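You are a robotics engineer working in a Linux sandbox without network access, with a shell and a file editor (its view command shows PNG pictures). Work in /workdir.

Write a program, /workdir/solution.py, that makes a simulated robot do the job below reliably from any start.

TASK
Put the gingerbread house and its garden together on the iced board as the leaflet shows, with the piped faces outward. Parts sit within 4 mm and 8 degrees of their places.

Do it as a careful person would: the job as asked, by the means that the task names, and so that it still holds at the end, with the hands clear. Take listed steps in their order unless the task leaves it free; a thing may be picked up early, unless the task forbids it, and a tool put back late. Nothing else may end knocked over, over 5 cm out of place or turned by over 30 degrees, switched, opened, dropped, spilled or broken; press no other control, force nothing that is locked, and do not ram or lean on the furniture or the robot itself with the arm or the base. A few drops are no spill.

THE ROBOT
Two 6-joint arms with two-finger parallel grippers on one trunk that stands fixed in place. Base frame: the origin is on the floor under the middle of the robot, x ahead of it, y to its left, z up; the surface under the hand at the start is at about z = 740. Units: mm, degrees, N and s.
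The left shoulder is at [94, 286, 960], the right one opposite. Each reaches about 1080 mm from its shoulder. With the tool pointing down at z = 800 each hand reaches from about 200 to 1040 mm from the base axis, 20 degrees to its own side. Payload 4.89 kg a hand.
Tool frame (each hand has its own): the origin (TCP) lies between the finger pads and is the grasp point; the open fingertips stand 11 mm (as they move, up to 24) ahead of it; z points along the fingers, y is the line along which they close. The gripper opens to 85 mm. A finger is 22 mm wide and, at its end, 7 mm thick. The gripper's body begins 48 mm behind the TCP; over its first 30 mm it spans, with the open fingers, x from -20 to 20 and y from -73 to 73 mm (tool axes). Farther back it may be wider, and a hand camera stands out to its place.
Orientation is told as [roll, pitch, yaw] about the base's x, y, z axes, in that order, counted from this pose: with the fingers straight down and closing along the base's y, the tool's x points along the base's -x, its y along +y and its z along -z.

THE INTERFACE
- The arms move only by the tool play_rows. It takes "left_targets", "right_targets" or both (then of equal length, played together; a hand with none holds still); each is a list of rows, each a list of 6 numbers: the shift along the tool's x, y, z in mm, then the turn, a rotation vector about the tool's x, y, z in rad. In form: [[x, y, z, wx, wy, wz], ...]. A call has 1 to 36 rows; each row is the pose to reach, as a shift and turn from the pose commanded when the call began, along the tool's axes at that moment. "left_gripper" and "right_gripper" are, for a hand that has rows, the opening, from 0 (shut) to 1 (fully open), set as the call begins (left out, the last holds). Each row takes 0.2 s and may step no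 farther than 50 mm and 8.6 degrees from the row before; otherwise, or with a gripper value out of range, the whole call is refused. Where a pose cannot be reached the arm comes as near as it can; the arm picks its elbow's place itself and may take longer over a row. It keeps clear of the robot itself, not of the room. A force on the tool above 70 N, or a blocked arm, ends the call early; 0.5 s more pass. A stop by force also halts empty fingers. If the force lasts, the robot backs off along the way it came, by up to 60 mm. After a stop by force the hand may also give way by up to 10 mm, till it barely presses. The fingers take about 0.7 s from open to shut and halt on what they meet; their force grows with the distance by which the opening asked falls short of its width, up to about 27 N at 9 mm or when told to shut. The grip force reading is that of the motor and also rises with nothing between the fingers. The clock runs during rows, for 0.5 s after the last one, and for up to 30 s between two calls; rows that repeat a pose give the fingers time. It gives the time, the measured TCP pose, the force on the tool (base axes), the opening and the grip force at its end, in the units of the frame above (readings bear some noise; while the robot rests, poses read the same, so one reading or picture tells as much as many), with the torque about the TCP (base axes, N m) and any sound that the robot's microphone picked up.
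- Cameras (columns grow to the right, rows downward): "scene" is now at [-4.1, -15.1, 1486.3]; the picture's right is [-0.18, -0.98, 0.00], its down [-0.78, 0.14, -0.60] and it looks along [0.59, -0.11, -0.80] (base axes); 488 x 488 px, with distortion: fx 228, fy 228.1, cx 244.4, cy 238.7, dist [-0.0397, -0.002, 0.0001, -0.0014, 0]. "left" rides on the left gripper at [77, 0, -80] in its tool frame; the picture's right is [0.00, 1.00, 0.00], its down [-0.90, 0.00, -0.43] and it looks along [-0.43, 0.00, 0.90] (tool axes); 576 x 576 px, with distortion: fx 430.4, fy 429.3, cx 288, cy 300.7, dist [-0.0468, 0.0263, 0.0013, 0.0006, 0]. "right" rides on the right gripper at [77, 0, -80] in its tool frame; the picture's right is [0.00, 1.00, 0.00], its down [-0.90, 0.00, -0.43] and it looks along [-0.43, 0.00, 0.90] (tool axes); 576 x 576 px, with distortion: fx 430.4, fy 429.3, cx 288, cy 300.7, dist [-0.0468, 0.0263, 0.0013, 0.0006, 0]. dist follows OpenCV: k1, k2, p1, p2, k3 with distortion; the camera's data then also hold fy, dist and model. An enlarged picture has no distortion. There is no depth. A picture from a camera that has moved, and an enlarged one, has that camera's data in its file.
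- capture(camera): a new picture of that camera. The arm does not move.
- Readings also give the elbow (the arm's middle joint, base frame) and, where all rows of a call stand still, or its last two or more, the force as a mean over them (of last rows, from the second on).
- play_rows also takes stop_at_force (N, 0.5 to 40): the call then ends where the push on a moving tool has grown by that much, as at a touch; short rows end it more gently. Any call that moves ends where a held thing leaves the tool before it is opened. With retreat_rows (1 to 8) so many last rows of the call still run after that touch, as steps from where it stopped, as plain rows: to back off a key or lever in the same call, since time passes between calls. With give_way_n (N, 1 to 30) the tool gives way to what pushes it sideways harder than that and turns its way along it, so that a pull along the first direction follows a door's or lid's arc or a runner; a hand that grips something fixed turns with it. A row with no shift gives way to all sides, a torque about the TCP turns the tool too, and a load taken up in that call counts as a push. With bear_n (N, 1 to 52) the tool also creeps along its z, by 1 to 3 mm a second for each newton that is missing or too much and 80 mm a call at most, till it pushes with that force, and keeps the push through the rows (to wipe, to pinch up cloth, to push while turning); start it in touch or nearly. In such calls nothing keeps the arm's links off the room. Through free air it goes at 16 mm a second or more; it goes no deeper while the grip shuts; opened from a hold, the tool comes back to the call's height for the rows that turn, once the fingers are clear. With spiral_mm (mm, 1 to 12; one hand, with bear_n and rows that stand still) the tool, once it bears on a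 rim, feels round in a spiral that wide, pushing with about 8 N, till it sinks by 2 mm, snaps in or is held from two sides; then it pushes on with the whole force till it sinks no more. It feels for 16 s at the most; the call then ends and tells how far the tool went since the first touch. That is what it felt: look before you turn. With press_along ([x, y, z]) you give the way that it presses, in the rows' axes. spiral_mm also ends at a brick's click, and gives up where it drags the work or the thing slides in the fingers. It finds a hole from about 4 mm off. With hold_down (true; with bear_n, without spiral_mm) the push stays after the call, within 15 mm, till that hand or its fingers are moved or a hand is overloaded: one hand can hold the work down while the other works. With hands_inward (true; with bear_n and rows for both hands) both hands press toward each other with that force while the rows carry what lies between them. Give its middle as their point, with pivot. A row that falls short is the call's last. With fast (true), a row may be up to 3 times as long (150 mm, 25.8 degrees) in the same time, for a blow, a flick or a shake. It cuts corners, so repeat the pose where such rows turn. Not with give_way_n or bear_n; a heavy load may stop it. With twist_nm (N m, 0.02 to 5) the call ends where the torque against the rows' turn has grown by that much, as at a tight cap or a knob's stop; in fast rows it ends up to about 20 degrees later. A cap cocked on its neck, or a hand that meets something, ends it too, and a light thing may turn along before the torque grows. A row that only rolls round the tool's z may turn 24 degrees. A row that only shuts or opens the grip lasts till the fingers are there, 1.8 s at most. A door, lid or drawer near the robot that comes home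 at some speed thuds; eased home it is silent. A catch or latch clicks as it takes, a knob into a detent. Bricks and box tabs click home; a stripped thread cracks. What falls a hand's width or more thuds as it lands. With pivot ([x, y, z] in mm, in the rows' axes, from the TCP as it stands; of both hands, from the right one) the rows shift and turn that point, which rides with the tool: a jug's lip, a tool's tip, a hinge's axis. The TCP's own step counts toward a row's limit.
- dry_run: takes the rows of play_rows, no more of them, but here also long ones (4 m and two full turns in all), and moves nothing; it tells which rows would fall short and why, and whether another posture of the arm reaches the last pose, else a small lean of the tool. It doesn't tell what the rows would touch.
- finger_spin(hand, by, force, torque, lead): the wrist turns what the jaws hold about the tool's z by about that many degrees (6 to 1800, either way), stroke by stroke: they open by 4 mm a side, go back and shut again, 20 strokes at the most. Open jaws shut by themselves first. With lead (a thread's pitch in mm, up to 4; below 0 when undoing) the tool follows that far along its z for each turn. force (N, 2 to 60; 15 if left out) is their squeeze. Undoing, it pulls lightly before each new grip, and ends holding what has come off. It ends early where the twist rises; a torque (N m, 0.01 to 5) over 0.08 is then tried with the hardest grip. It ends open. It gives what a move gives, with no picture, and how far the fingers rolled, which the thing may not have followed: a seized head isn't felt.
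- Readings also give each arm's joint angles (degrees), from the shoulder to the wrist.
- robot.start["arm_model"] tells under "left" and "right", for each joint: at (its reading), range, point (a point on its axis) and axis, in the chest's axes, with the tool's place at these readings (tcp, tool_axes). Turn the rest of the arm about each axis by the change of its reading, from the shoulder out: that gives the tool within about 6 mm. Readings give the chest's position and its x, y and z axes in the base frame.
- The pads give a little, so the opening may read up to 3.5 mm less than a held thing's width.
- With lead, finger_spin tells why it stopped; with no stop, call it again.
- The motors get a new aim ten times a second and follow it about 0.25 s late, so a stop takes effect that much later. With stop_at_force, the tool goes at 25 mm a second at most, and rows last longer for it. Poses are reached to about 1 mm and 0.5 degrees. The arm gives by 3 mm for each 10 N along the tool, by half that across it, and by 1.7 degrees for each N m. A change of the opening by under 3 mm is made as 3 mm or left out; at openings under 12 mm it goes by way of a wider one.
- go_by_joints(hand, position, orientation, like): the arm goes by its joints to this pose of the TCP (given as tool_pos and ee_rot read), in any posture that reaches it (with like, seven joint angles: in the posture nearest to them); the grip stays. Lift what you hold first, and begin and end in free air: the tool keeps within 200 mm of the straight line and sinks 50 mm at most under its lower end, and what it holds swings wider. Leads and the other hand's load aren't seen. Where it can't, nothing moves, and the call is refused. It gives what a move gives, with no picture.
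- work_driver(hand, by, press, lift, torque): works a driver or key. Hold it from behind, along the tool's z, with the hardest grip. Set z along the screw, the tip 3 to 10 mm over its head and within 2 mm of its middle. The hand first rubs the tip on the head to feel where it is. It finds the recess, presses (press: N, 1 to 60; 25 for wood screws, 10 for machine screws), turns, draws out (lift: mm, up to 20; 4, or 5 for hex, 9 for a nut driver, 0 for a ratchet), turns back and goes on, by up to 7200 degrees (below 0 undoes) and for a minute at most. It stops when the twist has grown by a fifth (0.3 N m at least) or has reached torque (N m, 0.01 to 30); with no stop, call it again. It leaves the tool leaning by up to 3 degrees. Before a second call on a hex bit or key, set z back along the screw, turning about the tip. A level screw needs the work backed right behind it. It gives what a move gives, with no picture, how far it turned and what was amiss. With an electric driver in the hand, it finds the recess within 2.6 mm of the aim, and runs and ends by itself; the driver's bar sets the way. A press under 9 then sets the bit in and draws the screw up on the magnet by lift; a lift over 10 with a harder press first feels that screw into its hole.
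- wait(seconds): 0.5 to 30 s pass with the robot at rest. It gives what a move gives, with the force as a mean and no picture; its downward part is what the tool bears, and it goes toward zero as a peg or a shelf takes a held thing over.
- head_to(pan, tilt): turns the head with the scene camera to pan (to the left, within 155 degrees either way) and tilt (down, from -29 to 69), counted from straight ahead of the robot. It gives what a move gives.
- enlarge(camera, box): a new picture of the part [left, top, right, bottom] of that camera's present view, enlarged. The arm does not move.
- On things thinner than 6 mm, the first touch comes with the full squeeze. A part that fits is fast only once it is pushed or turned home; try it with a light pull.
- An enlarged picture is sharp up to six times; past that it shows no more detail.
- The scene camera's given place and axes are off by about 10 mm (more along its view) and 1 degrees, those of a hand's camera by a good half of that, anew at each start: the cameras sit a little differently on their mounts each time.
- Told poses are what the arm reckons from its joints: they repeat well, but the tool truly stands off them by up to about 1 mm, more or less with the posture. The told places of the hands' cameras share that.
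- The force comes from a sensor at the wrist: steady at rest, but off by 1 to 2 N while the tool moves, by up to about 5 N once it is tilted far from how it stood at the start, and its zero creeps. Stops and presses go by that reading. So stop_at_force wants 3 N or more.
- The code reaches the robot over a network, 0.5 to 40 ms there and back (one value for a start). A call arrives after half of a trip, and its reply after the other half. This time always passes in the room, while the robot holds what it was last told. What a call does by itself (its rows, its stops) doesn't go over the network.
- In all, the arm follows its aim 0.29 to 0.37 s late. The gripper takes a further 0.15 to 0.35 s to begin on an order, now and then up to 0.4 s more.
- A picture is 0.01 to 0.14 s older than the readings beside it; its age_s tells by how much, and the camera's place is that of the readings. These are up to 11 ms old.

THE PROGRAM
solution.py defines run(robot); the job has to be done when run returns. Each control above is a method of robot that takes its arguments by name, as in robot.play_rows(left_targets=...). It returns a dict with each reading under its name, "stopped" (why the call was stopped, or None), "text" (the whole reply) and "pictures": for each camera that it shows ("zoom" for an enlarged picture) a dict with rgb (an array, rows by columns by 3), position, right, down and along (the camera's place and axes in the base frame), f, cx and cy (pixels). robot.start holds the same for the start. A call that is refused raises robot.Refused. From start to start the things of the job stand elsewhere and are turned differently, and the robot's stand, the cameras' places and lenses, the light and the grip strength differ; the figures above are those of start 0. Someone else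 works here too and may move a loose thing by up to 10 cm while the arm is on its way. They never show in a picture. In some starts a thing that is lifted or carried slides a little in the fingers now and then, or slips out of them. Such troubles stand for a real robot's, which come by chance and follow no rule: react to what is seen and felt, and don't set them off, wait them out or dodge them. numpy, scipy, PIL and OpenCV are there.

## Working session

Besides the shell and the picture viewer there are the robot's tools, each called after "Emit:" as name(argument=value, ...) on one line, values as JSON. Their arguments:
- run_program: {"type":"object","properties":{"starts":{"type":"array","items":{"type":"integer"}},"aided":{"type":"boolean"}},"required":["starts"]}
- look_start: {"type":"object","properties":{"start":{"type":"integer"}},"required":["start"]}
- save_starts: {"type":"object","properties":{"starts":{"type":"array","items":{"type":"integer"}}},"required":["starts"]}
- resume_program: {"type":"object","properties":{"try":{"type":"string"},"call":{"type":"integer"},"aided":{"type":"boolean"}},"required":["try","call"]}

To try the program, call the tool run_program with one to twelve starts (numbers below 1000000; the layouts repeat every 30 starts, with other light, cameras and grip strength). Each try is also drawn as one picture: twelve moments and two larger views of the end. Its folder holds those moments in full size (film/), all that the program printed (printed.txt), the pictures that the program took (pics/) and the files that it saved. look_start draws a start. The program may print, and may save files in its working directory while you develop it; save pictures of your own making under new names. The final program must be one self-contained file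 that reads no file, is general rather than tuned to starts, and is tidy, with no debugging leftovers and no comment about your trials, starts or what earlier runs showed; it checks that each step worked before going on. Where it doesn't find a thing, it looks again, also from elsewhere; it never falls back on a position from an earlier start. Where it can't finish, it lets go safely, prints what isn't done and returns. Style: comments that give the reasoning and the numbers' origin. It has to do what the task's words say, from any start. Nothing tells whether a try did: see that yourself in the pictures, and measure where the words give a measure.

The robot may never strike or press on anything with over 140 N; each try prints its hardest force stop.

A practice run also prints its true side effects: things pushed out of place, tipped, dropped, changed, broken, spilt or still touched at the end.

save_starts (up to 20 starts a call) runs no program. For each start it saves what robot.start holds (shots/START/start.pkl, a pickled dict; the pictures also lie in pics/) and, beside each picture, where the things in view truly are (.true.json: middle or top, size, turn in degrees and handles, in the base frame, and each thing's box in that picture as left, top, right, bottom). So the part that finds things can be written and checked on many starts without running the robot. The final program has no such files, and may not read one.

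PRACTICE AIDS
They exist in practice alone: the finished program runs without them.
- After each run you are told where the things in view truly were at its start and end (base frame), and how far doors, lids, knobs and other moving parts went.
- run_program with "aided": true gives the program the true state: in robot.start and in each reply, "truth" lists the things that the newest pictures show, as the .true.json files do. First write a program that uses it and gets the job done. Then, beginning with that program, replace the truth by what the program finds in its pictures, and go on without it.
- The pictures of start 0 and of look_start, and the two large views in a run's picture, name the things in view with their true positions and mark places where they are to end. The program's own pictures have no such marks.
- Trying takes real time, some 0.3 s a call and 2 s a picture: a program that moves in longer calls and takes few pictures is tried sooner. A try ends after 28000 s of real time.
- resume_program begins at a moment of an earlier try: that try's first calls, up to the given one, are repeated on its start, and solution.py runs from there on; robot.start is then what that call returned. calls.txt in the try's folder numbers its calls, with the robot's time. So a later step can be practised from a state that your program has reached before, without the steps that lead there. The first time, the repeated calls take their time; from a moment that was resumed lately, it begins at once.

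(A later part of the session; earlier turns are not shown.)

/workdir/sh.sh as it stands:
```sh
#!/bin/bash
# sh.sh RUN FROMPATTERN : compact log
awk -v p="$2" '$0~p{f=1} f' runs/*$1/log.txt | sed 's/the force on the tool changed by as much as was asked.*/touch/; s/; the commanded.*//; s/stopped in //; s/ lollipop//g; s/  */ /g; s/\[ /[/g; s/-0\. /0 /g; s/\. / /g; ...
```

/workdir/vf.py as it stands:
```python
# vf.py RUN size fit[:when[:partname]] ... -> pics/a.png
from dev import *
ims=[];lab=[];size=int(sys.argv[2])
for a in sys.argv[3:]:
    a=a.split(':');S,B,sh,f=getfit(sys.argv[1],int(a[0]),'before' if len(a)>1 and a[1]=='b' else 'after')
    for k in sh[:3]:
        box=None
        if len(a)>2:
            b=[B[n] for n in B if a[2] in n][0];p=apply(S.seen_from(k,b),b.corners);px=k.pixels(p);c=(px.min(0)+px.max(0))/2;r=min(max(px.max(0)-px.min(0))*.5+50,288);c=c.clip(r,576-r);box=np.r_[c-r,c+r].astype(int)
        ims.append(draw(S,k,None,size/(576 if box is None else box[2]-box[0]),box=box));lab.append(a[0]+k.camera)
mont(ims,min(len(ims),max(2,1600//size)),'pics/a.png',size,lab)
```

```bash
cd /workdir; export OMP_NUM_THREADS=1; ./sh.sh 023_start9 "plan call.*right roof" | head -14; python3 vf.py 023_start9 330 $(grep -A3 "put call.*right roof" runs/023_start9/log.txt | tail -1 | awk '{print $2}') $(grep -B1 "check call.*right roof" runs/023_start9/log.txt | head -1 | awk '{print $2}')
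```

```text
plan call 188 right roof 
 cost 4.2 moves 1
take call 189 right roof ('left', 'last', 'tilt 45/51')
 f26 s66 right roof [0.7 -0.2 0.1 0.1 -0.2 -0.2] 0.87; garden rack [-0.3 -0.3 -0.7 0 0 0 ] 0.82;
 jaws 0 -> 5.6, 34.8 N
put call 203 right roof ('left', 'last', 'tilt 45/51')
 f27 s69 right roof [0.3 0.8 0.6 0.1 0.4 0.2] 0.85; board [-0.4 2 0.2 0 0 0 ] 0.82;
 f28 s72 right roof [-0.1 0 -0.1 0 0 0 ] 0.87; board [0 -0.2 0.4 0 0 0 ] 0.80;
check call 221 right roof ('left', 'last', 'tilt 45/51')
 f29 s75 right roof [-3.5 0.4 0.5 -0.4 -0.3 0 ] 0.91; board [0.3 -0.6 0.2 0 0 -0.1] 0.87;
 f30 s80 right roof [-3.4 0.7 0.5 0 -0.2 0.2] 0.82; board [0.3 0.1 0.2 0 0 0 ] 0.84;
 => off [-3.4 0.7 0.5 0 -0.2 0.2] 0.91
plan call 231 left roof 
 cost 3.6 moves 1
```

View /workdir/pics/a.png

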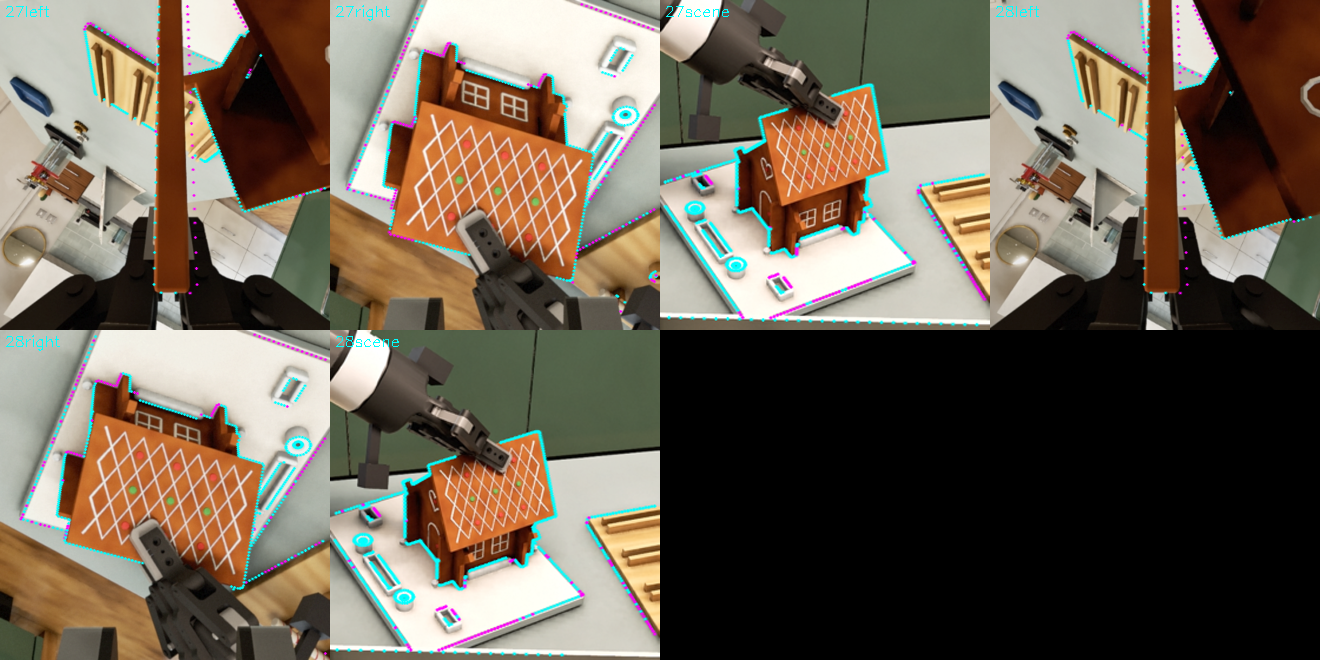

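```bash
cd /workdir && ls && wc -l src/*.py
```

```text
boardfit.py
build.py
cal0.pkl
cal0.py
cal1.pkl
cal1.py
cal2.py
cal3.pkl
cal3.py
cal3_14_12.pkl
cal3_15_14.pkl
cal3_16_12.pkl
cal3_16_15.pkl
cal4.py
cal5.py
dev.py
diag.py
exp1.py
exp1b.py
exp2.py
exp3.py
exp4.py
exp5.py
exp6.py
exp7.py
geofit.py
hooks.py
leaf.py
lib0.py
log.txt
mont.py
o1.txt
o2.txt
pics
planall.py
planf.py
rect.py
runs
sh.sh
shots
solution.py
src
src_v1
src_v2
src_v3
start0
t.py
tab.py
te.py
tl.py
tn.py
tp.py
tt.py
tw.py
v1.py
vf.py
  159 src/a_geom.py
  194 src/b_model.py
  180 src/c_vision.py
  156 src/d_arm.py
  275 src/e_plan.py
  191 src/f_find.py
   95 src/g_robot.py
  213 src/h_cell.py
  251 src/i_job.py
 1714 total
```

```bash
cd /workdir && cat src/a_geom.py src/b_model.py
```

```text
import collections
import functools
import heapq
import itertools

import cv2
import numpy as np
from scipy.spatial import ConvexHull
from scipy.spatial.transform import Rotation

# ------------------------------------------------------------------ geometry
# Lengths are in mm and angles in degrees. A pose is a 4 x 4 matrix.

X, Y, Z = np.eye(3)


def unit(v):
    v = np.asarray(v, float)
    return v / np.maximum(np.linalg.norm(v, axis=-1, keepdims=True), 1e-9)


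def cross(a, b):
    """As numpy's, which is slow on small arrays."""
    return a[..., [1, 2, 0]] * b[..., [2, 0, 1]] - a[..., [2, 0, 1]] * b[..., [1, 2, 0]]


def frame(axes=np.eye(3), at=(0, 0, 0)):
    pose = np.eye(4)
    pose[:3, :3], pose[:3, 3] = axes, at
    return pose


def shift(*v):
    return frame(at=np.ravel(v))


def turn(axis, angle):
    return frame(Rotation.from_rotvec(np.radians(angle) * np.asarray(axis, float)).as_matrix())


def inv(pose):
    return frame(pose[:3, :3].T, -pose[:3, :3].T @ pose[:3, 3])


def apply(pose, points):
    return np.asarray(points, float) @ pose[:3, :3].T + pose[:3, 3]


def from_step(v):
    """The pose of a shift (mm) and a rotation vector (rad)."""
    return frame(Rotation.from_rotvec(v[3:]).as_matrix(), v[:3])


def to_step(pose):
    return np.r_[pose[:3, 3], Rotation.from_matrix(pose[:3, :3]).as_rotvec()]


def gap(a, b):
    """Distance and angle between two poses."""
    step = to_step(inv(a) @ b)
    return np.linalg.norm(step[:3]), np.degrees(np.linalg.norm(step[3:]))


def heading(angle):
    return np.multiply.outer(np.cos(np.radians(angle)), X) + np.multiply.outer(np.sin(np.radians(angle)), Y)


def bearing(v):
    return np.degrees(np.arctan2(v[1], v[0]))


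class Solid:
    """A convex piece of one material: its face planes, and samples along its edges."""

    def __init__(self, corners, material, spacing=4.0, fitted=True):
        self.corners, self.material = np.array(corners, float), material
        hull = ConvexHull(self.corners)
        self.planes = hull.equations[np.unique(hull.equations.round(5), axis=0, return_index=True)[1]]
        samples = []  # point, direction, and the normals of the two faces that meet there
        for i, face in enumerate(hull.simplices):
            for k, j in enumerate(hull.neighbors[i]):
                first, second = hull.equations[[i, j], :3]
                if fitted and i < j and first @ second < 0.9999:
                    a, b = self.corners[np.delete(face, k)]
                    n = max(1, round(np.linalg.norm(b - a) / spacing))
                    samples += [[a + (b - a) * (m + 0.5) / n, unit(b - a), first, second] for m in range(n)]
        self.edges = np.array(samples).reshape(-1, 4, 3)


def block(xs, ys, zs, material, **options):
    return Solid(list(itertools.product(xs, ys, zs)), material, **options)


def slab(outline, material, **options):
    """A piece of a biscuit: a convex outline in x and z, 7 mm thick along y."""
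    return Solid([(x, y, z) for x, z in outline for y in (-3.5, 3.5)], material, **options)


def rod(a, b, radius, material, sides=16, **options):
    a, b = np.array(a, float), np.array(b, float)
    u = unit(np.cross(b - a, [0.36, 0.48, 0.8]))
    v = unit(np.cross(b - a, u))
    angles = np.arange(sides) * 2 * np.pi / sides
    ring = radius * (np.outer(np.cos(angles), u) + np.outer(np.sin(angles), v))
    return Solid(np.r_[a + ring, b + ring], material, **options)


class Body:
    """A rigid thing. It rides on its carrier, if it has one; in a hand, its pose is in that tool's frame.

    Marks are thin solids that only lend their outlines to the fit and hide nothing.
    """

    def __init__(self, name, solids, marks=(), pose=None, hand=None):
        self.name, self.solids, self.marks = name, solids, marks
        self.set(pose, hand=hand)
        most = max(len(s.planes) for s in solids)
        self.planes = np.array([np.resize(s.planes, (most, 4)) for s in solids], np.float32)
        self.materials = np.array([s.material for s in solids], "U8")
        drawn = [*solids, *marks]
        self.edges = np.concatenate([s.edges for s in drawn])
        self.edge_materials = np.repeat([s.material for s in drawn], [len(s.edges) for s in drawn])
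        self.corners = np.concatenate([s.corners for s in solids])
        self.middle = (self.corners.min(0) + self.corners.max(0)) / 2
        self.half = self.corners.max(0) - self.middle
        self.radius = np.linalg.norm(self.corners - self.middle, axis=1).max()

    @property
    def pose(self):
        if self.carrier is None:
            return self.local
        return None if self.carrier.local is None else self.carrier.local @ self.local

    def set(self, pose, carrier=None, hand=None, pivot=(0, 0, 0)):
        """`pivot` is the point of the body about which it may have turned."""
        self.pivot = shift(pivot)
        self.local, self.carrier, self.hand = inv(carrier.pose) @ pose if carrier else pose, carrier, hand

    def distance(self, points):
        """How far points in the body's frame lie outside it; somewhat too little beside a sharp edge."""
        least = np.full(len(points), np.inf)
        for solid in self.solids:
            least = np.minimum(least, (solid.planes[:, :3] @ points.T + solid.planes[:, 3:]).max(0))
        return least

    def cast(self, origin, rays):
        """For unit rays in the body's frame: the distance to the first solid hit, and its material."""
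        distance, material = np.full(len(rays), np.inf), np.full(len(rays), "", "U8")
        near = np.linalg.norm(np.cross(self.middle - origin, rays), axis=1) < self.radius
        if near.any():
            normals = self.planes[..., :3]
            height = (normals @ origin + self.planes[..., 3]).astype(np.float32)
            rate = np.tensordot(rays[near].astype(np.float32), normals, (1, 2))
            t = -height / np.where(np.abs(rate) < 1e-7, 1e-7, rate)
            enter = np.where(rate <= -1e-7, t, 0).max(2)
            leave = np.where(rate > -1e-7, t, np.inf).min(2)
            enter = np.where((0 < enter) & (enter < leave), enter, np.inf)
            distance[near], material[near] = enter.min(1), self.materials[enter.argmin(1)]
        return distance, material


# -------------------------------------------------------------------- models
# Sizes were measured on enlarged pictures of the kit. Every thing has z up and its front (the piped face,
# the garden, the leaflet's print) toward -y; the origin is in the middle of its underside.

TABLE = 740.0
FLOOR = 16.0          # the top of the icing sheet over the table
RACK_FLOOR = 10.0
HOUSE = 30.0          # y of the house's middle on the board
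GABLE_SLOT = 40.0     # the walls' slots lie this far either side of their middle
APEX = 124.8          # the gables' height; they slope at 45 degrees down to their hooks
ROOF = 94.0           # a roof's length down the slope
HOOK = 95.3           # from a gable's apex down the slope to the hook that stops the roof
BALL = 11.5           # a lollipop's radius
STICK = 48.5          # from the middle of the ball to the tip of the stick
LYING = turn(Y, -80)  # a lollipop that rests on its ball and its tip, with the stick along x


def mirrored(outline):
    return [outline, [(-x, z) for x, z in outline]]


def rectangle(left, right, bottom, top):
    return [(left, bottom), (right, bottom), (right, top), (left, top)]


def wall_solids():
    pieces = [rectangle(-60, 60, 0, 34.5), [(-35.7, 34.5), (35.7, 34.5), (35.7, 66), (33.4, 70), (-33.4, 70), (-35.7, 66)],
              *mirrored([(44.3, 34.5), (60, 34.5), (60, 70), (46.6, 70), (44.3, 66)])]
    return [slab(piece, "biscuit", spacing=2.5) for piece in pieces]


def gable_solids():
    pieces = [[(-33.4, 0), (33.4, 0), (35.7, 4), (35.7, 35.8), (-35.7, 35.8), (-35.7, 4)],
              *mirrored([(46.6, 0), (58, 0), (58, 35.8), (44.3, 35.8), (44.3, 4)]),
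              [(-58, 35.8), (58, 35.8), (73.4, 51.4), (0, APEX), (-73.4, 51.4)],
              *mirrored([(67.4, 57.4), (73.4, 51.4), (79, 57.1), (73, 63.1)])]
    return [slab(piece, "biscuit", spacing=2.5) for piece in pieces]


def roof_solids():
    return [slab(rectangle(-65, 65, 0, ROOF), "biscuit", spacing=2.5)]


def tree_solids(height):
    tier = (height - 14) / 3
    pieces = [rectangle(-9.8, 9.8, 0, 14)]
    for i, (lower, upper) in enumerate(((23, 10.4), (17.8, 6.7), (12.7, 0.05))):
        z = 14 + i * tier
        pieces.append([(-lower, z), (lower, z), (upper, z + tier), (-upper, z + tier)])
    return [slab(piece, "green", spacing=2) for piece in pieces]


def fence_solids():
    pickets = [[(x - 7, 0), (x + 7, 0), (x + 7, 30), (x, 36), (x - 7, 30)] for x in (-21, -7, 7, 21)]
    return [slab(picket, "biscuit", spacing=2) for picket in pickets]


def candy_solids():
    """The candy stick; its origin is in its middle."""
    return [rod((-60, 0, 0), (60, 0, 0), 5, "sugar", spacing=2)]


def lollipop_solids(colour):
    """A lollipop; its origin is in the middle of the ball, and the stick points along -z."""
    k = np.arange(150) + 0.5
    height, angle = 1 - 2 * k / len(k), k * np.pi * (3 - 5 ** 0.5)
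    ball = np.c_[np.sqrt(1 - height ** 2) * np.cos(angle), np.sqrt(1 - height ** 2) * np.sin(angle), height]
    stick = np.r_[ring(0, 0, 1 - BALL, 3, 16), ring(0, 0, 1.3 - STICK, 3, 16), ring(0, 0, -STICK, 1.7, 16)]
    return [Solid(ball * (BALL + 0.1), colour), Solid(stick, "stick", spacing=1.5)]


def piped(a, b, width):
    """A round-topped ridge of icing on the board. Shadows blur its foot and ends, so only its top is fitted."""
    a, b = np.array([*a, 0.0]), np.array([*b, 0.0])
    across, radius = np.cross(Z, unit(b - a)), width / 2
    profile = [(-radius, FLOOR), (radius, FLOOR)]
    profile += [(radius * np.cos(t), 26.1 - radius + radius * np.sin(t)) for t in np.linspace(0, np.pi, 9)]
    ridge = Solid([end + across * x + Z * z for end in (a, b) for x, z in profile], "icing", spacing=2.5)
    ridge.edges = ridge.edges[(np.abs(ridge.edges[:, 1] @ unit(b - a)) > 0.99) & (ridge.edges[:, 0, 2] > FLOOR + 1)]
    return ridge


def ring(x, y, z, radius, sides=24):
    return heading(np.arange(sides) * 360 / sides) * radius + (x, y, z)


def disc(x, y, z, radius, material):
    return Solid(np.r_[ring(x, y, z - 0.02, radius), ring(x, y, z, radius)], material)


def make_board():
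    solids = [block((-130, 130), (-105, 105), (0, FLOOR), "silver", fitted=False)]
    marks = [block((-128.3, 128.3), (-103.3, 103.3), (FLOOR - 0.02, FLOOR), "sheet")]
    for x, y, half in ((-98, -50, 13.1), (98, -50, 13.1), (0, -82, 31.1)):  # sockets of the trees and the fence
        for side in (-1, 1):
            solids.append(piped((x - half + 4, y + side * 6.65), (x + half - 4, y + side * 6.65), 5))
            solids.append(piped((x + side * half, y - 6.5), (x + side * half, y + 6.5), 5))
    for side, other in itertools.product((-1, 1), repeat=2):  # the walls' grooves, and the beads at their ends
        x, y = side * GABLE_SLOT, HOUSE + other * 65.2
        solids.append(piped((x + other * 7.15, HOUSE - 25), (x + other * 7.15, HOUSE + 25), 5.7))
        solids.append(Solid(np.r_[ring(x, y, FLOOR, 4, 12), ring(x, y, 21.5, 4, 12), ring(x, y, 24.1, 1.5, 12)],
                            "bead", fitted=False))
    for x in (-53, 53):  # the lollipops' sockets; a chamfer 1.8 mm wide leads into each hole
        solids.append(rod((x, -80, FLOOR), (x, -80, 28.2), 10, "socket", fitted=False))
        marks += [disc(x, -80, 30, 10, "rim"), disc(x, -80, 28.3, 3.4, "hole")]
    return Body("board", solids, marks)


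class Rack(Body):
    """A wooden base with a pair of rails along x for each slot."""

    def __init__(self, name, half_x, half_y, half_rail, slots, solids=(), marks=()):
        rails = [block((-half_rail, half_rail), (y + side * 4.6, y + side * 10.6), (RACK_FLOOR, 22), "wood",
                       fitted=False) for y in slots for side in (-1, 1)]
        super().__init__(name, [block((-half_x, half_x), (-half_y, half_y), (0, RACK_FLOOR), "wood"), *rails, *solids],
                         marks)
        self.slots = slots


def make_house_rack():
    return Rack("house rack", 75, 115, 65, (-90, -30, 30, 90))


def make_garden_rack():
    solids, marks = [], []
    for side in (-1, 1):  # two holders for lollipops, and the candy stick's cradle
        solids.append(rod((side * 40, -60, RACK_FLOOR), (side * 40, -60, 23), 9, "wood", fitted=False))
        marks += [disc(side * 40, -60, 24, 9, "rim"), disc(side * 40, -60, 23.2, 3.45, "hole")]
        solids.append(block((side * 31, side * 39), (-125, -105), (RACK_FLOOR, 25), "wood", fitted=False))
    return Rack("garden rack", 100, 140, 75, (0, 60, 120), solids, marks)


def make_leaflet():
    profile = [(-96, 0), (-93, 0), (54, 262), (55.5, 264.5), (57.5, 264.5), (58.5, 262)]
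    panel = Solid([(x, y, z) for x in (-210, 210) for y, z in profile], "paper", 8)
    props = [Solid([(x + d, y, z) for d in (-1, 1) for y, z in ((-90, 2), (70, 2), (30, 212))], "paper", fitted=False)
             for x in (-126, 126)]
    # Its larger pictures, by their places across and up the panel, are easier to see than its edges.
    pictures = [rectangle(56.5, 143.5, 7.5, 78.5), rectangle(32, 98, 127, 161),
                [(-88.5, 86.5), (-70.5, 62), (-77.5, 47.5), (-97.5, 31), (-121, 40), (-126, 55)]]
    pictures += [[(u - 19, v), (u + 3, v + 21), (u + 19, v), (u, v - 20)]
                 for u, v in ((-149, 131), (-45, 138), (158, 138), (54, 227), (157, 227))]
    marks = [Solid([(u, 0.497 * v - 96 - d, 0.868 * v) for u, v in picture for d in (0, 0.02)], "ink", 6)
             for picture in pictures]
    return Body("leaflet", [panel, block((-210, 210), (-96, 96), (0, 1.5), "paper", spacing=8), *props], marks)


class Part(Body):
    """A piece of the kit: where its rack holds it at first, and where the leaflet puts it on the board."""

    def __init__(self, name, kind, solids, rack=None, racked=None, place=None):
        super().__init__(name, solids, pose=racked)
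        self.kind, self.carrier, self.place, self.grasp = kind, rack, place, None

    def hold(self):
        """The grasp in which the part now truly lies."""
        return self.grasp._replace(tool=inv(self.pose))

    def astray(self, pose, place):
        """How far a pose is from a place, as a share of the 4 mm or 8 degrees that the task allows."""
        distance = np.linalg.norm(apply(pose, self.middle) - apply(place, self.middle))
        axis = {"candy": 0, "lollipop": 2}.get(self.kind)  # these are round about an axis
        angle = gap(pose, place)[1] if axis is None else np.degrees(np.arccos(min(abs(pose[:, axis] @ place[:, axis]), 1)))
        return max(distance / 4, angle / 8)


def make_parts(house_rack, garden_rack):
    """The parts in the order of the leaflet's steps 2 to 8. Left and right are as seen from the garden."""
    def slot(x, y):
        return shift(x, y, RACK_FLOOR)

    def stand(x, y, angle=0):
        return shift(x, y, FLOOR) @ turn(Z, angle)

    def slope(side):
        return shift(0, HOUSE, FLOOR + APEX) @ turn(Z, 90 * side) @ turn(X, -45) @ shift(0, -3.5, -HOOK)

    ridge = shift(0, HOUSE, FLOOR + APEX + (5 + ROOF - HOOK) * 2 ** 0.5) @ turn(Z, 90)  # in the V between the roofs' edges
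    return [
        Part("right wall", "wall", wall_solids(), house_rack, slot(0, -90), stand(40, HOUSE, 90)),
        Part("left wall", "wall", wall_solids(), house_rack, slot(0, -30), stand(-40, HOUSE, -90)),
        Part("door gable", "gable", gable_solids(), house_rack, slot(0, 30), stand(0, HOUSE - GABLE_SLOT)),
        Part("window gable", "gable", gable_solids(), house_rack, slot(0, 90), stand(0, HOUSE + GABLE_SLOT, 180)),
        Part("right roof", "roof", roof_solids(), garden_rack, slot(0, 60), slope(1)),
        Part("left roof", "roof", roof_solids(), garden_rack, slot(0, 120), slope(-1)),
        Part("candy stick", "candy", candy_solids(), garden_rack, shift(0, -115, 25), ridge),
        Part("tall tree", "tree", tree_solids(88), garden_rack, slot(-70, 0), stand(-98, -50)),
        Part("short tree", "tree", tree_solids(60), garden_rack, slot(70, 0), stand(98, -50)),
        Part("fence", "fence", fence_solids(), garden_rack, slot(0, 0), stand(0, -82)),
        Part("red lollipop", "lollipop", lollipop_solids("red"), place=shift(-53, -80, FLOOR + STICK)),
        Part("yellow lollipop", "lollipop", lollipop_solids("yellow"), place=shift(53, -80, FLOOR + STICK)),
    ]
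```

```bash
cd /workdir && cat src/c_vision.py src/d_arm.py
```

```text
# -------------------------------------------------------------------- vision
# Things are found by laying their models' outlines on the edges in the pictures.


def ratio(a, b):
    return (a - b) / (a + b + 12.0)  # the 12 keeps grain in dark places from counting as colour


# For each material: a picture feature that is higher on it than beside it, and the least step that counts.
# Hues are cut off at about that of white, or piping would pass for biscuit in front of something green.
CUES = {
    "biscuit": (lambda c: ratio(c[..., 0], c[..., 1]).clip(0.04), 0.07),
    "green": (lambda c: ratio(c[..., 1], c[..., 0]).clip(0), 0.07),
    "wood": (lambda c: ratio(c[..., 0], c[..., 2]), 0.08),
    "red": (lambda c: ratio(c[..., 0], c[..., 1]).clip(0.04), 0.12),
    "yellow": (lambda c: ratio(c[..., 1], c[..., 2]), 0.08),
    "sugar": (lambda c: np.log(c[..., 2] + 12), 0.08),
    "sheet": (lambda c: np.log(c.mean(-1) + 12), 0.04),
    "icing": (lambda c: np.log(c.mean(-1) + 12), 0.04),
    "ink": (lambda c: -np.log(c[..., 2] + 12), 0.15),
    "hole": (lambda c: -np.log(c.mean(-1) + 12), 0.1),
}
# How far (mm) a material's edges may seem to lie from their places: the sheet's silver rim may show dark or bright.
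ROUGHNESS = {"sheet": 4.0, "wood": 1.0, "icing": 0.7, "rim": 0.7}


class Shot:
    """One picture, freed of distortion, with the places of its camera and the tools, and the robot's own bodies."""

    def __init__(self, camera, picture):
        self.camera, self.tools, self.limbs = camera, {}, []
        axes = np.array([picture["right"], picture["down"], picture["along"]], float).T
        self.told = frame(Rotation.from_matrix(axes).as_matrix(), picture["position"])
        self.f, self.centre = picture["f"], np.array([picture["cx"], picture["cy"]], float)
        rgb = np.ascontiguousarray(picture["rgb"])
        if "dist" in picture:
            lens = np.array([[self.f, 0, picture["cx"]], [0, picture["fy"], picture["cy"]], [0, 0, 1]])
            pinhole = lens.copy()
            pinhole[1, 1] = self.f
            rgb = cv2.undistort(rgb, lens, np.asarray(picture["dist"], float), None, pinhole)
        self.rgb = cv2.GaussianBlur(rgb.astype(np.float32), (0, 0), 0.7)
        self.size = np.array(rgb.shape[1::-1])

    def pixels(self, points):
        """Pixels of points given in the camera's frame."""
        return points[..., :2] / np.maximum(points[..., 2:], 1.0) * self.f + self.centre

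    def rays(self, pixels):
        flat = (np.asarray(pixels, float) - self.centre) / self.f
        return unit(np.concatenate([flat, np.ones_like(flat[..., :1])], -1))

    def shows(self, pixels, margin=0):
        return np.all((pixels >= margin) & (pixels <= self.size - 1 - margin), -1)

    def colours(self, pixels):
        """Colours at an array (rows, columns, 2) of pixels."""
        at = pixels.astype(np.float32)
        return cv2.remap(self.rgb, at[..., 0], at[..., 1], cv2.INTER_CUBIC, borderMode=cv2.BORDER_REPLICATE).clip(0)


class Sight:
    """What the cameras can tell about the bodies, given each camera's error on its mount."""

    def __init__(self, bodies):
        self.mounts = {camera: np.eye(4) for camera in ("scene", "left", "right")}
        # How far the mounts may be off, as the robot's notes tell it, until they have been measured.
        self.doubts = {"left": (6, 6, 8, 0.6, 0.6, 0.6), "right": (6, 6, 8, 0.6, 0.6, 0.6), "scene": (9, 9, 12, 1, 1, 1)}
        self.bodies = bodies

    def eye(self, shot):
        return shot.told @ self.mounts[shot.camera]

    def seen_from(self, shot, body):
        """The body's pose in the camera's frame."""
        return inv(self.eye(shot)) @ (shot.tools[body.hand] @ body.pose if body.hand else body.pose)

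    def cast(self, shot, rays):
        distance, material = np.full(len(rays), np.inf), np.full(len(rays), "", "U8")
        for body in self.bodies + shot.limbs:
            if body.pose is not None:
                back = inv(self.seen_from(shot, body))
                d, m = body.cast(back[:3, 3], rays @ back[:3, :3].T)
                material, distance = np.where(d < distance, m, material), np.minimum(d, distance)
        return distance, material

    def outline(self, shot, body):
        """The visible samples of a body's outline: points on the body, outward picture normals, materials."""
        pose = self.seen_from(shot, body)
        points = apply(pose, body.edges[:, 0])
        along, first, second = np.moveaxis(body.edges[:, 1:] @ pose[:3, :3].T, 1, 0)
        sight = unit(points)
        keep = (np.sum(first * sight, 1) * np.sum(second * sight, 1) < 0) & (points[:, 2] > 20)
        keep &= (np.abs(np.sum(along * sight, 1)) < 0.97) & shot.shows(shot.pixels(points), 6)
        points, along, sight, material = points[keep], along[keep], sight[keep], body.edge_materials[keep]
        across = np.cross(along, sight)
        across *= np.sign(np.sum(across * (first + second)[keep], 1))[:, None]
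        normals, pixels = unit(across[:, :2]), shot.pixels(points)
        depth = np.linalg.norm(points, axis=1)
        probes = np.concatenate([pixels + normals * offset for offset in (-2, 0, 3)])
        distance, hit = (a.reshape(3, -1) for a in self.cast(shot, shot.rays(probes)))
        # The edge must not be hidden, nor lie against more of its own material (a joint between two pieces).
        clear = (distance[1] > depth - 1.5) & ((distance[0] > depth - 12) | (hit[0] == material))
        clear &= (distance[2] > depth - 6) & (hit[2] != material)
        return body.edges[keep, 0][clear], normals[clear], material[clear]

    def match(self, shot, body, outline, reach):
        """For an outline's samples: the pixel of the matching edge within `reach` pixels, and whether there is one."""
        points, normals, material = outline
        pixels = shot.pixels(apply(self.seen_from(shot, body), points))
        if not len(points):
            return pixels, np.zeros(0, bool)
        offsets = np.arange(-reach - 3, reach + 3.1, 0.5)
        line = pixels[:, None] + normals[:, None] * offsets[:, None]
        beside = normals[:, None, ::-1] * (1, -1)
        profile = np.mean([shot.colours(line + beside * k) for k in (-1, 0, 1)], 0)
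        slope = np.linalg.norm(profile[:, 7:-5] - profile[:, 5:-7], axis=2)
        score = np.where(slope > 4, slope, 0)
        for name, (feature, least) in CUES.items():
            rows = material == name
            if rows.any():
                value = feature(profile[rows])
                step = (value[:, :-12] + value[:, 2:-10] - value[:, 10:-2] - value[:, 12:]) / 2
                score[rows] = np.where(step > least, np.sqrt(score[rows]) * np.minimum(step, 4 * least), 0)
        offsets = offsets[6:-6]
        peak = np.zeros_like(score, bool)
        peak[:, 1:-1] = (slope[:, 1:-1] >= slope[:, :-2]) & (slope[:, 1:-1] > slope[:, 2:])
        score = score * peak * np.exp(-0.5 * (offsets / reach) ** 2) * shot.shows(line[:, 6:-6], 3)
        best = score.argmax(1).clip(1, len(offsets) - 2)
        before, top, after = (slope[np.arange(len(best)), best + k] for k in (-1, 0, 1))
        fine = offsets[best] + 0.25 * (before - after) / np.minimum(before - 2 * top + after, -1e-6)
        found = score.max(1) > 0
        return pixels + normals * np.where(found, fine, 0)[:, None], found

    def fit(self, shots, bodies, free, reaches=(10, 6, 3, 2)):
        """Move bodies and camera mounts until the bodies' outlines lie on the edges in the shots.

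        `free` maps a body or a camera's name to the spread expected along and about its own three axes (0 holds
        it). A body takes along what it carries. Returns, per body, the share of its outline that was matched.
        """
        pairs = list(itertools.product(shots, bodies))
        keys = list(free)
        spread = np.array([np.r_[free[k][:3], np.radians(free[k][3:])] for k in keys]).ravel()
        prior = [self.mounts[k] if isinstance(k, str) else k.local @ k.pivot for k in keys]
        state, outlines, hits = np.zeros(len(spread)), None, {}
        for reach in reaches:
            if outlines is None or reach > 2:
                outlines = [self.outline(shot, body) for shot, body in pairs]
            matches = [self.match(*pair, outline, reach) for pair, outline in zip(pairs, outlines)]
            for _ in range(4):
                normal, pull = np.eye(len(state)), -state / np.maximum(spread, 1e-12)
                hits = {body: [] for body in bodies}
                for (shot, body), (points, normals, material), (targets, found) in zip(pairs, outlines, matches):
                    if not len(points):
                        continue
                    seen = apply(self.seen_from(shot, body), points)
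                    miss = np.sum((targets - shot.pixels(seen)) * normals, 1)
                    scale = shot.f / seen[:, 2]  # pixels to the mm
                    rough = sum(mm * (material == name) for name, mm in ROUGHNESS.items()) * scale
                    hits[body] += list((found & (np.abs(miss) < np.maximum(1.5, 0.6 * scale)))[rough < 8])
                    slope = np.c_[normals, -np.sum(normals * seen[:, :2], 1) / seen[:, 2]] * scale[:, None]
                    rows = np.zeros((len(points), len(state)))
                    for key in {body, body.carrier, shot.camera} & set(keys):
                        back = np.eye(4) if key == shot.camera else inv(self.seen_from(shot, key) @ key.pivot)
                        own = slope @ back[:3, :3].T * (-1 if key == shot.camera else 1)
                        rows[:, 6 * keys.index(key):][:, :6] = np.c_[own, cross(apply(back, seen), own)]
                    rows *= spread
                    # Neighbouring samples err alike, so each counts as if it were off by 2 pixels.
                    weight = found / (1 + (miss / max(0.7, reach / 4)) ** 2) / (2.0 ** 2 + rough ** 2)
                    normal += rows.T @ (rows * weight[:, None])
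                    pull += rows.T @ (weight * miss)
                state += spread * np.linalg.solve(normal, pull)
                for i, key in enumerate(keys):
                    moved = prior[i] @ from_step(state[6 * i:6 * i + 6])
                    if isinstance(key, str):
                        self.mounts[key] = moved
                    else:
                        key.local = moved @ inv(key.pivot)
        return {body: np.sum(hit) / max(len(hit), 12) for body, hit in hits.items()}


# ---------------------------------------------------------- arms and grippers
# Link lengths are those of robot.start["arm_model"]; the joint that never moves is left out.

HANDS = ("left", "right")
UPPER_ARM, FOREARM, WRIST, HAND_LENGTH, OFFSET = 425.0, 392.0, 100.0, 242.0, 134.0
DOWN = np.diag([-1.0, 1.0, -1.0])  # the tool's axes at roll = pitch = yaw = 0
# Inside the joints' ranges, and clear of the stretched elbow and the straight wrist, where the arm is hard to steer.
JOINT_LOW = np.array([-120, -60, 8, -55, 22, -173.5])
JOINT_HIGH = np.array([120, 105, 150, 200, 158, 173.5])
# The hand camera in the tool frame: the picture's right, down and view, and its place.
CAMERA = frame(np.array([[0, 1, 0], [-0.9018, 0, -0.4322], [-0.4322, 0, 0.9018]]).T, (76.9, 0, -79.1))


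def shoulder_of(hand):
    return np.array([60.0, -420.0 if hand == "right" else 420.0, 960.0])


def dot(a, b):
    return np.einsum("...i,...i", a, b)


def joints_for(hand, tools):
    """Joint angles (..., 6) with the elbow up for tool poses (..., 4, 4); NaN where the arm is too short."""
    side = 1 if hand == "right" else -1
    x, z = tools[..., :3, 0], tools[..., :3, 2]
    wrist = tools[..., :3, 3] - HAND_LENGTH * z - shoulder_of(hand)
    with np.errstate(invalid="ignore"):
        swing = np.arctan2(wrist[..., 1], wrist[..., 0])
        swing = swing - np.arcsin(OFFSET * side / np.linalg.norm(wrist[..., :2], axis=-1))
        out = np.stack([np.cos(swing), np.sin(swing), 0 * swing], -1)
        across = cross(Z, out)
        link = unit(cross(z, across))
        forearm_end = wrist - WRIST * link
        far, high = dot(forearm_end, out), forearm_end[..., 2]
        elbow = np.arccos((far ** 2 + high ** 2 - UPPER_ARM ** 2 - FOREARM ** 2) / (2 * UPPER_ARM * FOREARM))
    lift = np.arctan2(far, high) - np.arctan2(FOREARM * np.sin(elbow), UPPER_ARM + FOREARM * np.cos(elbow))
    nod = lift + elbow - np.arctan2(-link[..., 2], dot(link, out))
    lean = np.arccos(np.clip(side * dot(z, across), -1, 1))
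    roll = side * np.arctan2(-dot(x, cross(z, link)), -dot(x, link))
    return np.degrees(np.stack([side * swing, lift, elbow, nod, lean, roll], -1))


def in_range(joints):
    return np.all((joints >= JOINT_LOW) & (joints <= JOINT_HIGH), -1)


def skeleton(hand, joints):
    """Tool poses, and the arm's links as (start, end, radius), for joint angles (..., 6)."""
    side = 1 if hand == "right" else -1
    swing, lift, elbow, nod, lean, roll = np.moveaxis(np.radians(joints)[..., None], -2, 0)
    out = np.cos(swing) * X + np.sin(side * swing) * Y
    across = side * cross(Z, out)
    pitch = lift + elbow - nod
    link = out * np.cos(pitch) - Z * np.sin(pitch)
    z = across * np.cos(lean) - (Z * np.cos(pitch) + out * np.sin(pitch)) * np.sin(lean)
    x = -link * np.cos(roll) - cross(z, link) * np.sin(side * roll)
    root = shoulder_of(hand) + 0 * out
    bend = root + UPPER_ARM * (out * np.sin(lift) + Z * np.cos(lift))
    end = bend + FOREARM * (out * np.sin(lift + elbow) + Z * np.cos(lift + elbow))
    wrist = end + OFFSET * across + WRIST * link
    tools = np.tile(np.eye(4), (*x.shape[:-1], 1, 1))
    tools[..., :3, :] = np.stack([x, cross(z, x), z, wrist + HAND_LENGTH * z], -1)
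    links = [(root + 138 * across, bend + 138 * across, 50), (bend + 147 * across, bend + 27 * across, 58),
             (bend + 7 * across, end + 7 * across, 39), (end - 13 * across, end + OFFSET * across, 41),
             (end + OFFSET * across - 20 * link, wrist, 41), (wrist - 20 * z, wrist + 105 * z, 41)]
    return tools, links


def tip_reach(opening):
    """How far the fingertips stand ahead of the TCP: they swing on 57.5 mm links, from 11 when open to 24."""
    return np.sqrt(57.5 ** 2 - (opening / 2 - 5.7) ** 2) - 33.1


def fingers(opening):
    """Both fingers with their links, as measured on pictures of one hand taken by the other."""
    def bar(a, b, half_width):
        return [(x, y + 6.5 * np.cos(t), z + 6.5 * np.sin(t))
                for x in (-half_width, half_width) for y, z in (a, b) for t in np.arange(8) * np.pi / 4]

    face, tip, crank = opening / 2, tip_reach(opening), np.radians(39 - 45.8 * opening / 85)
    knuckle = (30.6 + 31.7 * np.cos(crank), -83.5 + 31.7 * np.sin(crank))
    bone = ((7.5, 7, 6), (7.5, 12.5, 8), (13.5, 31, 48), (13.5, 31, 56), (13.5, 2, 50))
    finger = [list(itertools.product((-11, 11), (face, face + 7), (tip - 37.5, tip))),
              [(side * x, face + y, tip - z) for x, y, z in bone for side in (-1, 1)],
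              bar((face + 25.5, tip - 51), knuckle, 14), bar((13.2, -77.5), (face + 7.5, tip - 44.5), 19.5),
              bar((30.6, -83.5), knuckle, 6)]
    return [np.multiply(piece, (1, side, 1)) for piece in finger for side in (-1, 1)]


@functools.lru_cache(None)
def gripper(opening, hand=None):
    """The fingers with the palm, the plug on its one side, the camera on the other, and the wrist's flange."""
    pieces = [[(x, side * y, z) for x in (-16, 16) for side in (-1, 1) for y, z in ((14, -48), (43, -78), (38, -100))],
              list(itertools.product((-56, -30), (-17, 17), (-121, -83))),
              [(x, y, z) for y in (-14, 14) for x, z in ((86, -83), (62, -94), (37, -126), (73, -118), (98, -105))]]
    solids = [Solid(piece, "gripper", fitted=False) for piece in fingers(opening) + pieces]
    solids.append(rod((0, 0, -100), (0, 0, -165), 39, "gripper", fitted=False))
    return Body("gripper", solids, pose=np.eye(4), hand=hand)


def arm_at(hand, tool):
    """The arm's links, for what they hide in a picture."""
    links = skeleton(hand, np.nan_to_num(joints_for(hand, tool)))[1]
    return Body("arm", [rod(a + unit(a - b) * r, b + unit(b - a) * r / 2, r, "arm", 8, fitted=False) for a, b, r in links],
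                pose=np.eye(4))


@functools.lru_cache(None)
def skin(body):
    """Points about 6 mm apart on a body's surface, with all its corners."""
    points = [body.corners]
    for solid in body.solids:
        for a, b, c in solid.corners[ConvexHull(solid.corners).simplices]:
            u, v = np.meshgrid(*(np.linspace(0, 1, int(np.linalg.norm(p - a) / 3) + 2) for p in (b, c)))
            points.append((a + u[..., None] * (b - a) + v[..., None] * (c - a))[u + v <= 1.001])
    points = np.concatenate(points)
    kept = np.unique(np.round(points / 6), axis=0, return_index=True)[1]
    return points[np.union1d(kept, np.arange(len(body.corners)))]


def clearance(points, radius, bodies, far):
    """The least gap of balls of a radius (one, or one each) to the table and the bodies, up to `far`."""
    radius = np.broadcast_to(radius, points.shape[:-1]).ravel()
    points = np.ascontiguousarray(points.reshape(-1, 3).T)  # numpy is much faster along rows
    least = min(far, np.min(points[2] - radius) - TABLE)
    if not bodies:
        return least
    poses = np.array([body.pose for body in bodies])
    middles = np.einsum("nij,nj->ni", poses[:, :3, :3], [body.middle for body in bodies]) + poses[:, :3, 3]
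    spans = np.einsum("nij,nj->ni", np.abs(poses[:, :3, :3]), [body.half for body in bodies])
    apart = np.maximum(points.min(1) - middles - spans, middles - spans - points.max(1)).max(1) - radius.max()
    for i in np.argsort(apart):
        if apart[i] >= least or least < -3:
            break
        body, local = bodies[i], poses[i, :3, :3].T @ (points - poses[i, :3, 3:])
        near = (np.abs(local - body.middle[:, None]) - body.half[:, None]).max(0) - radius < least
        if near.any():
            least = min(least, np.min(body.distance(local[:, near].T) - radius[near]))
    return least


def arm_clearance(hand, joints, bodies, far):
    """The least gap of an arm's links, taken as strings of balls, for joint angles (n, 6)."""
    centres, radii = [], []
    for (start, end, radius), count in zip(skeleton(hand, joints)[1], (16, 6, 20, 8, 6, 6)):
        centres.append(start[:, None] + (end - start)[:, None] * np.linspace(0, 1, count)[:, None])
        radii += [radius] * count
    return clearance(np.concatenate(centres, 1), np.array(radii), bodies, far)


def swept(points, poses):
    """Points (m, 3) as they stand at each of some poses (n, 4, 4)."""
    poses = np.asarray(poses)
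    return points @ poses[:, :3, :3].transpose(0, 2, 1) + poses[:, None, :3, 3]
```

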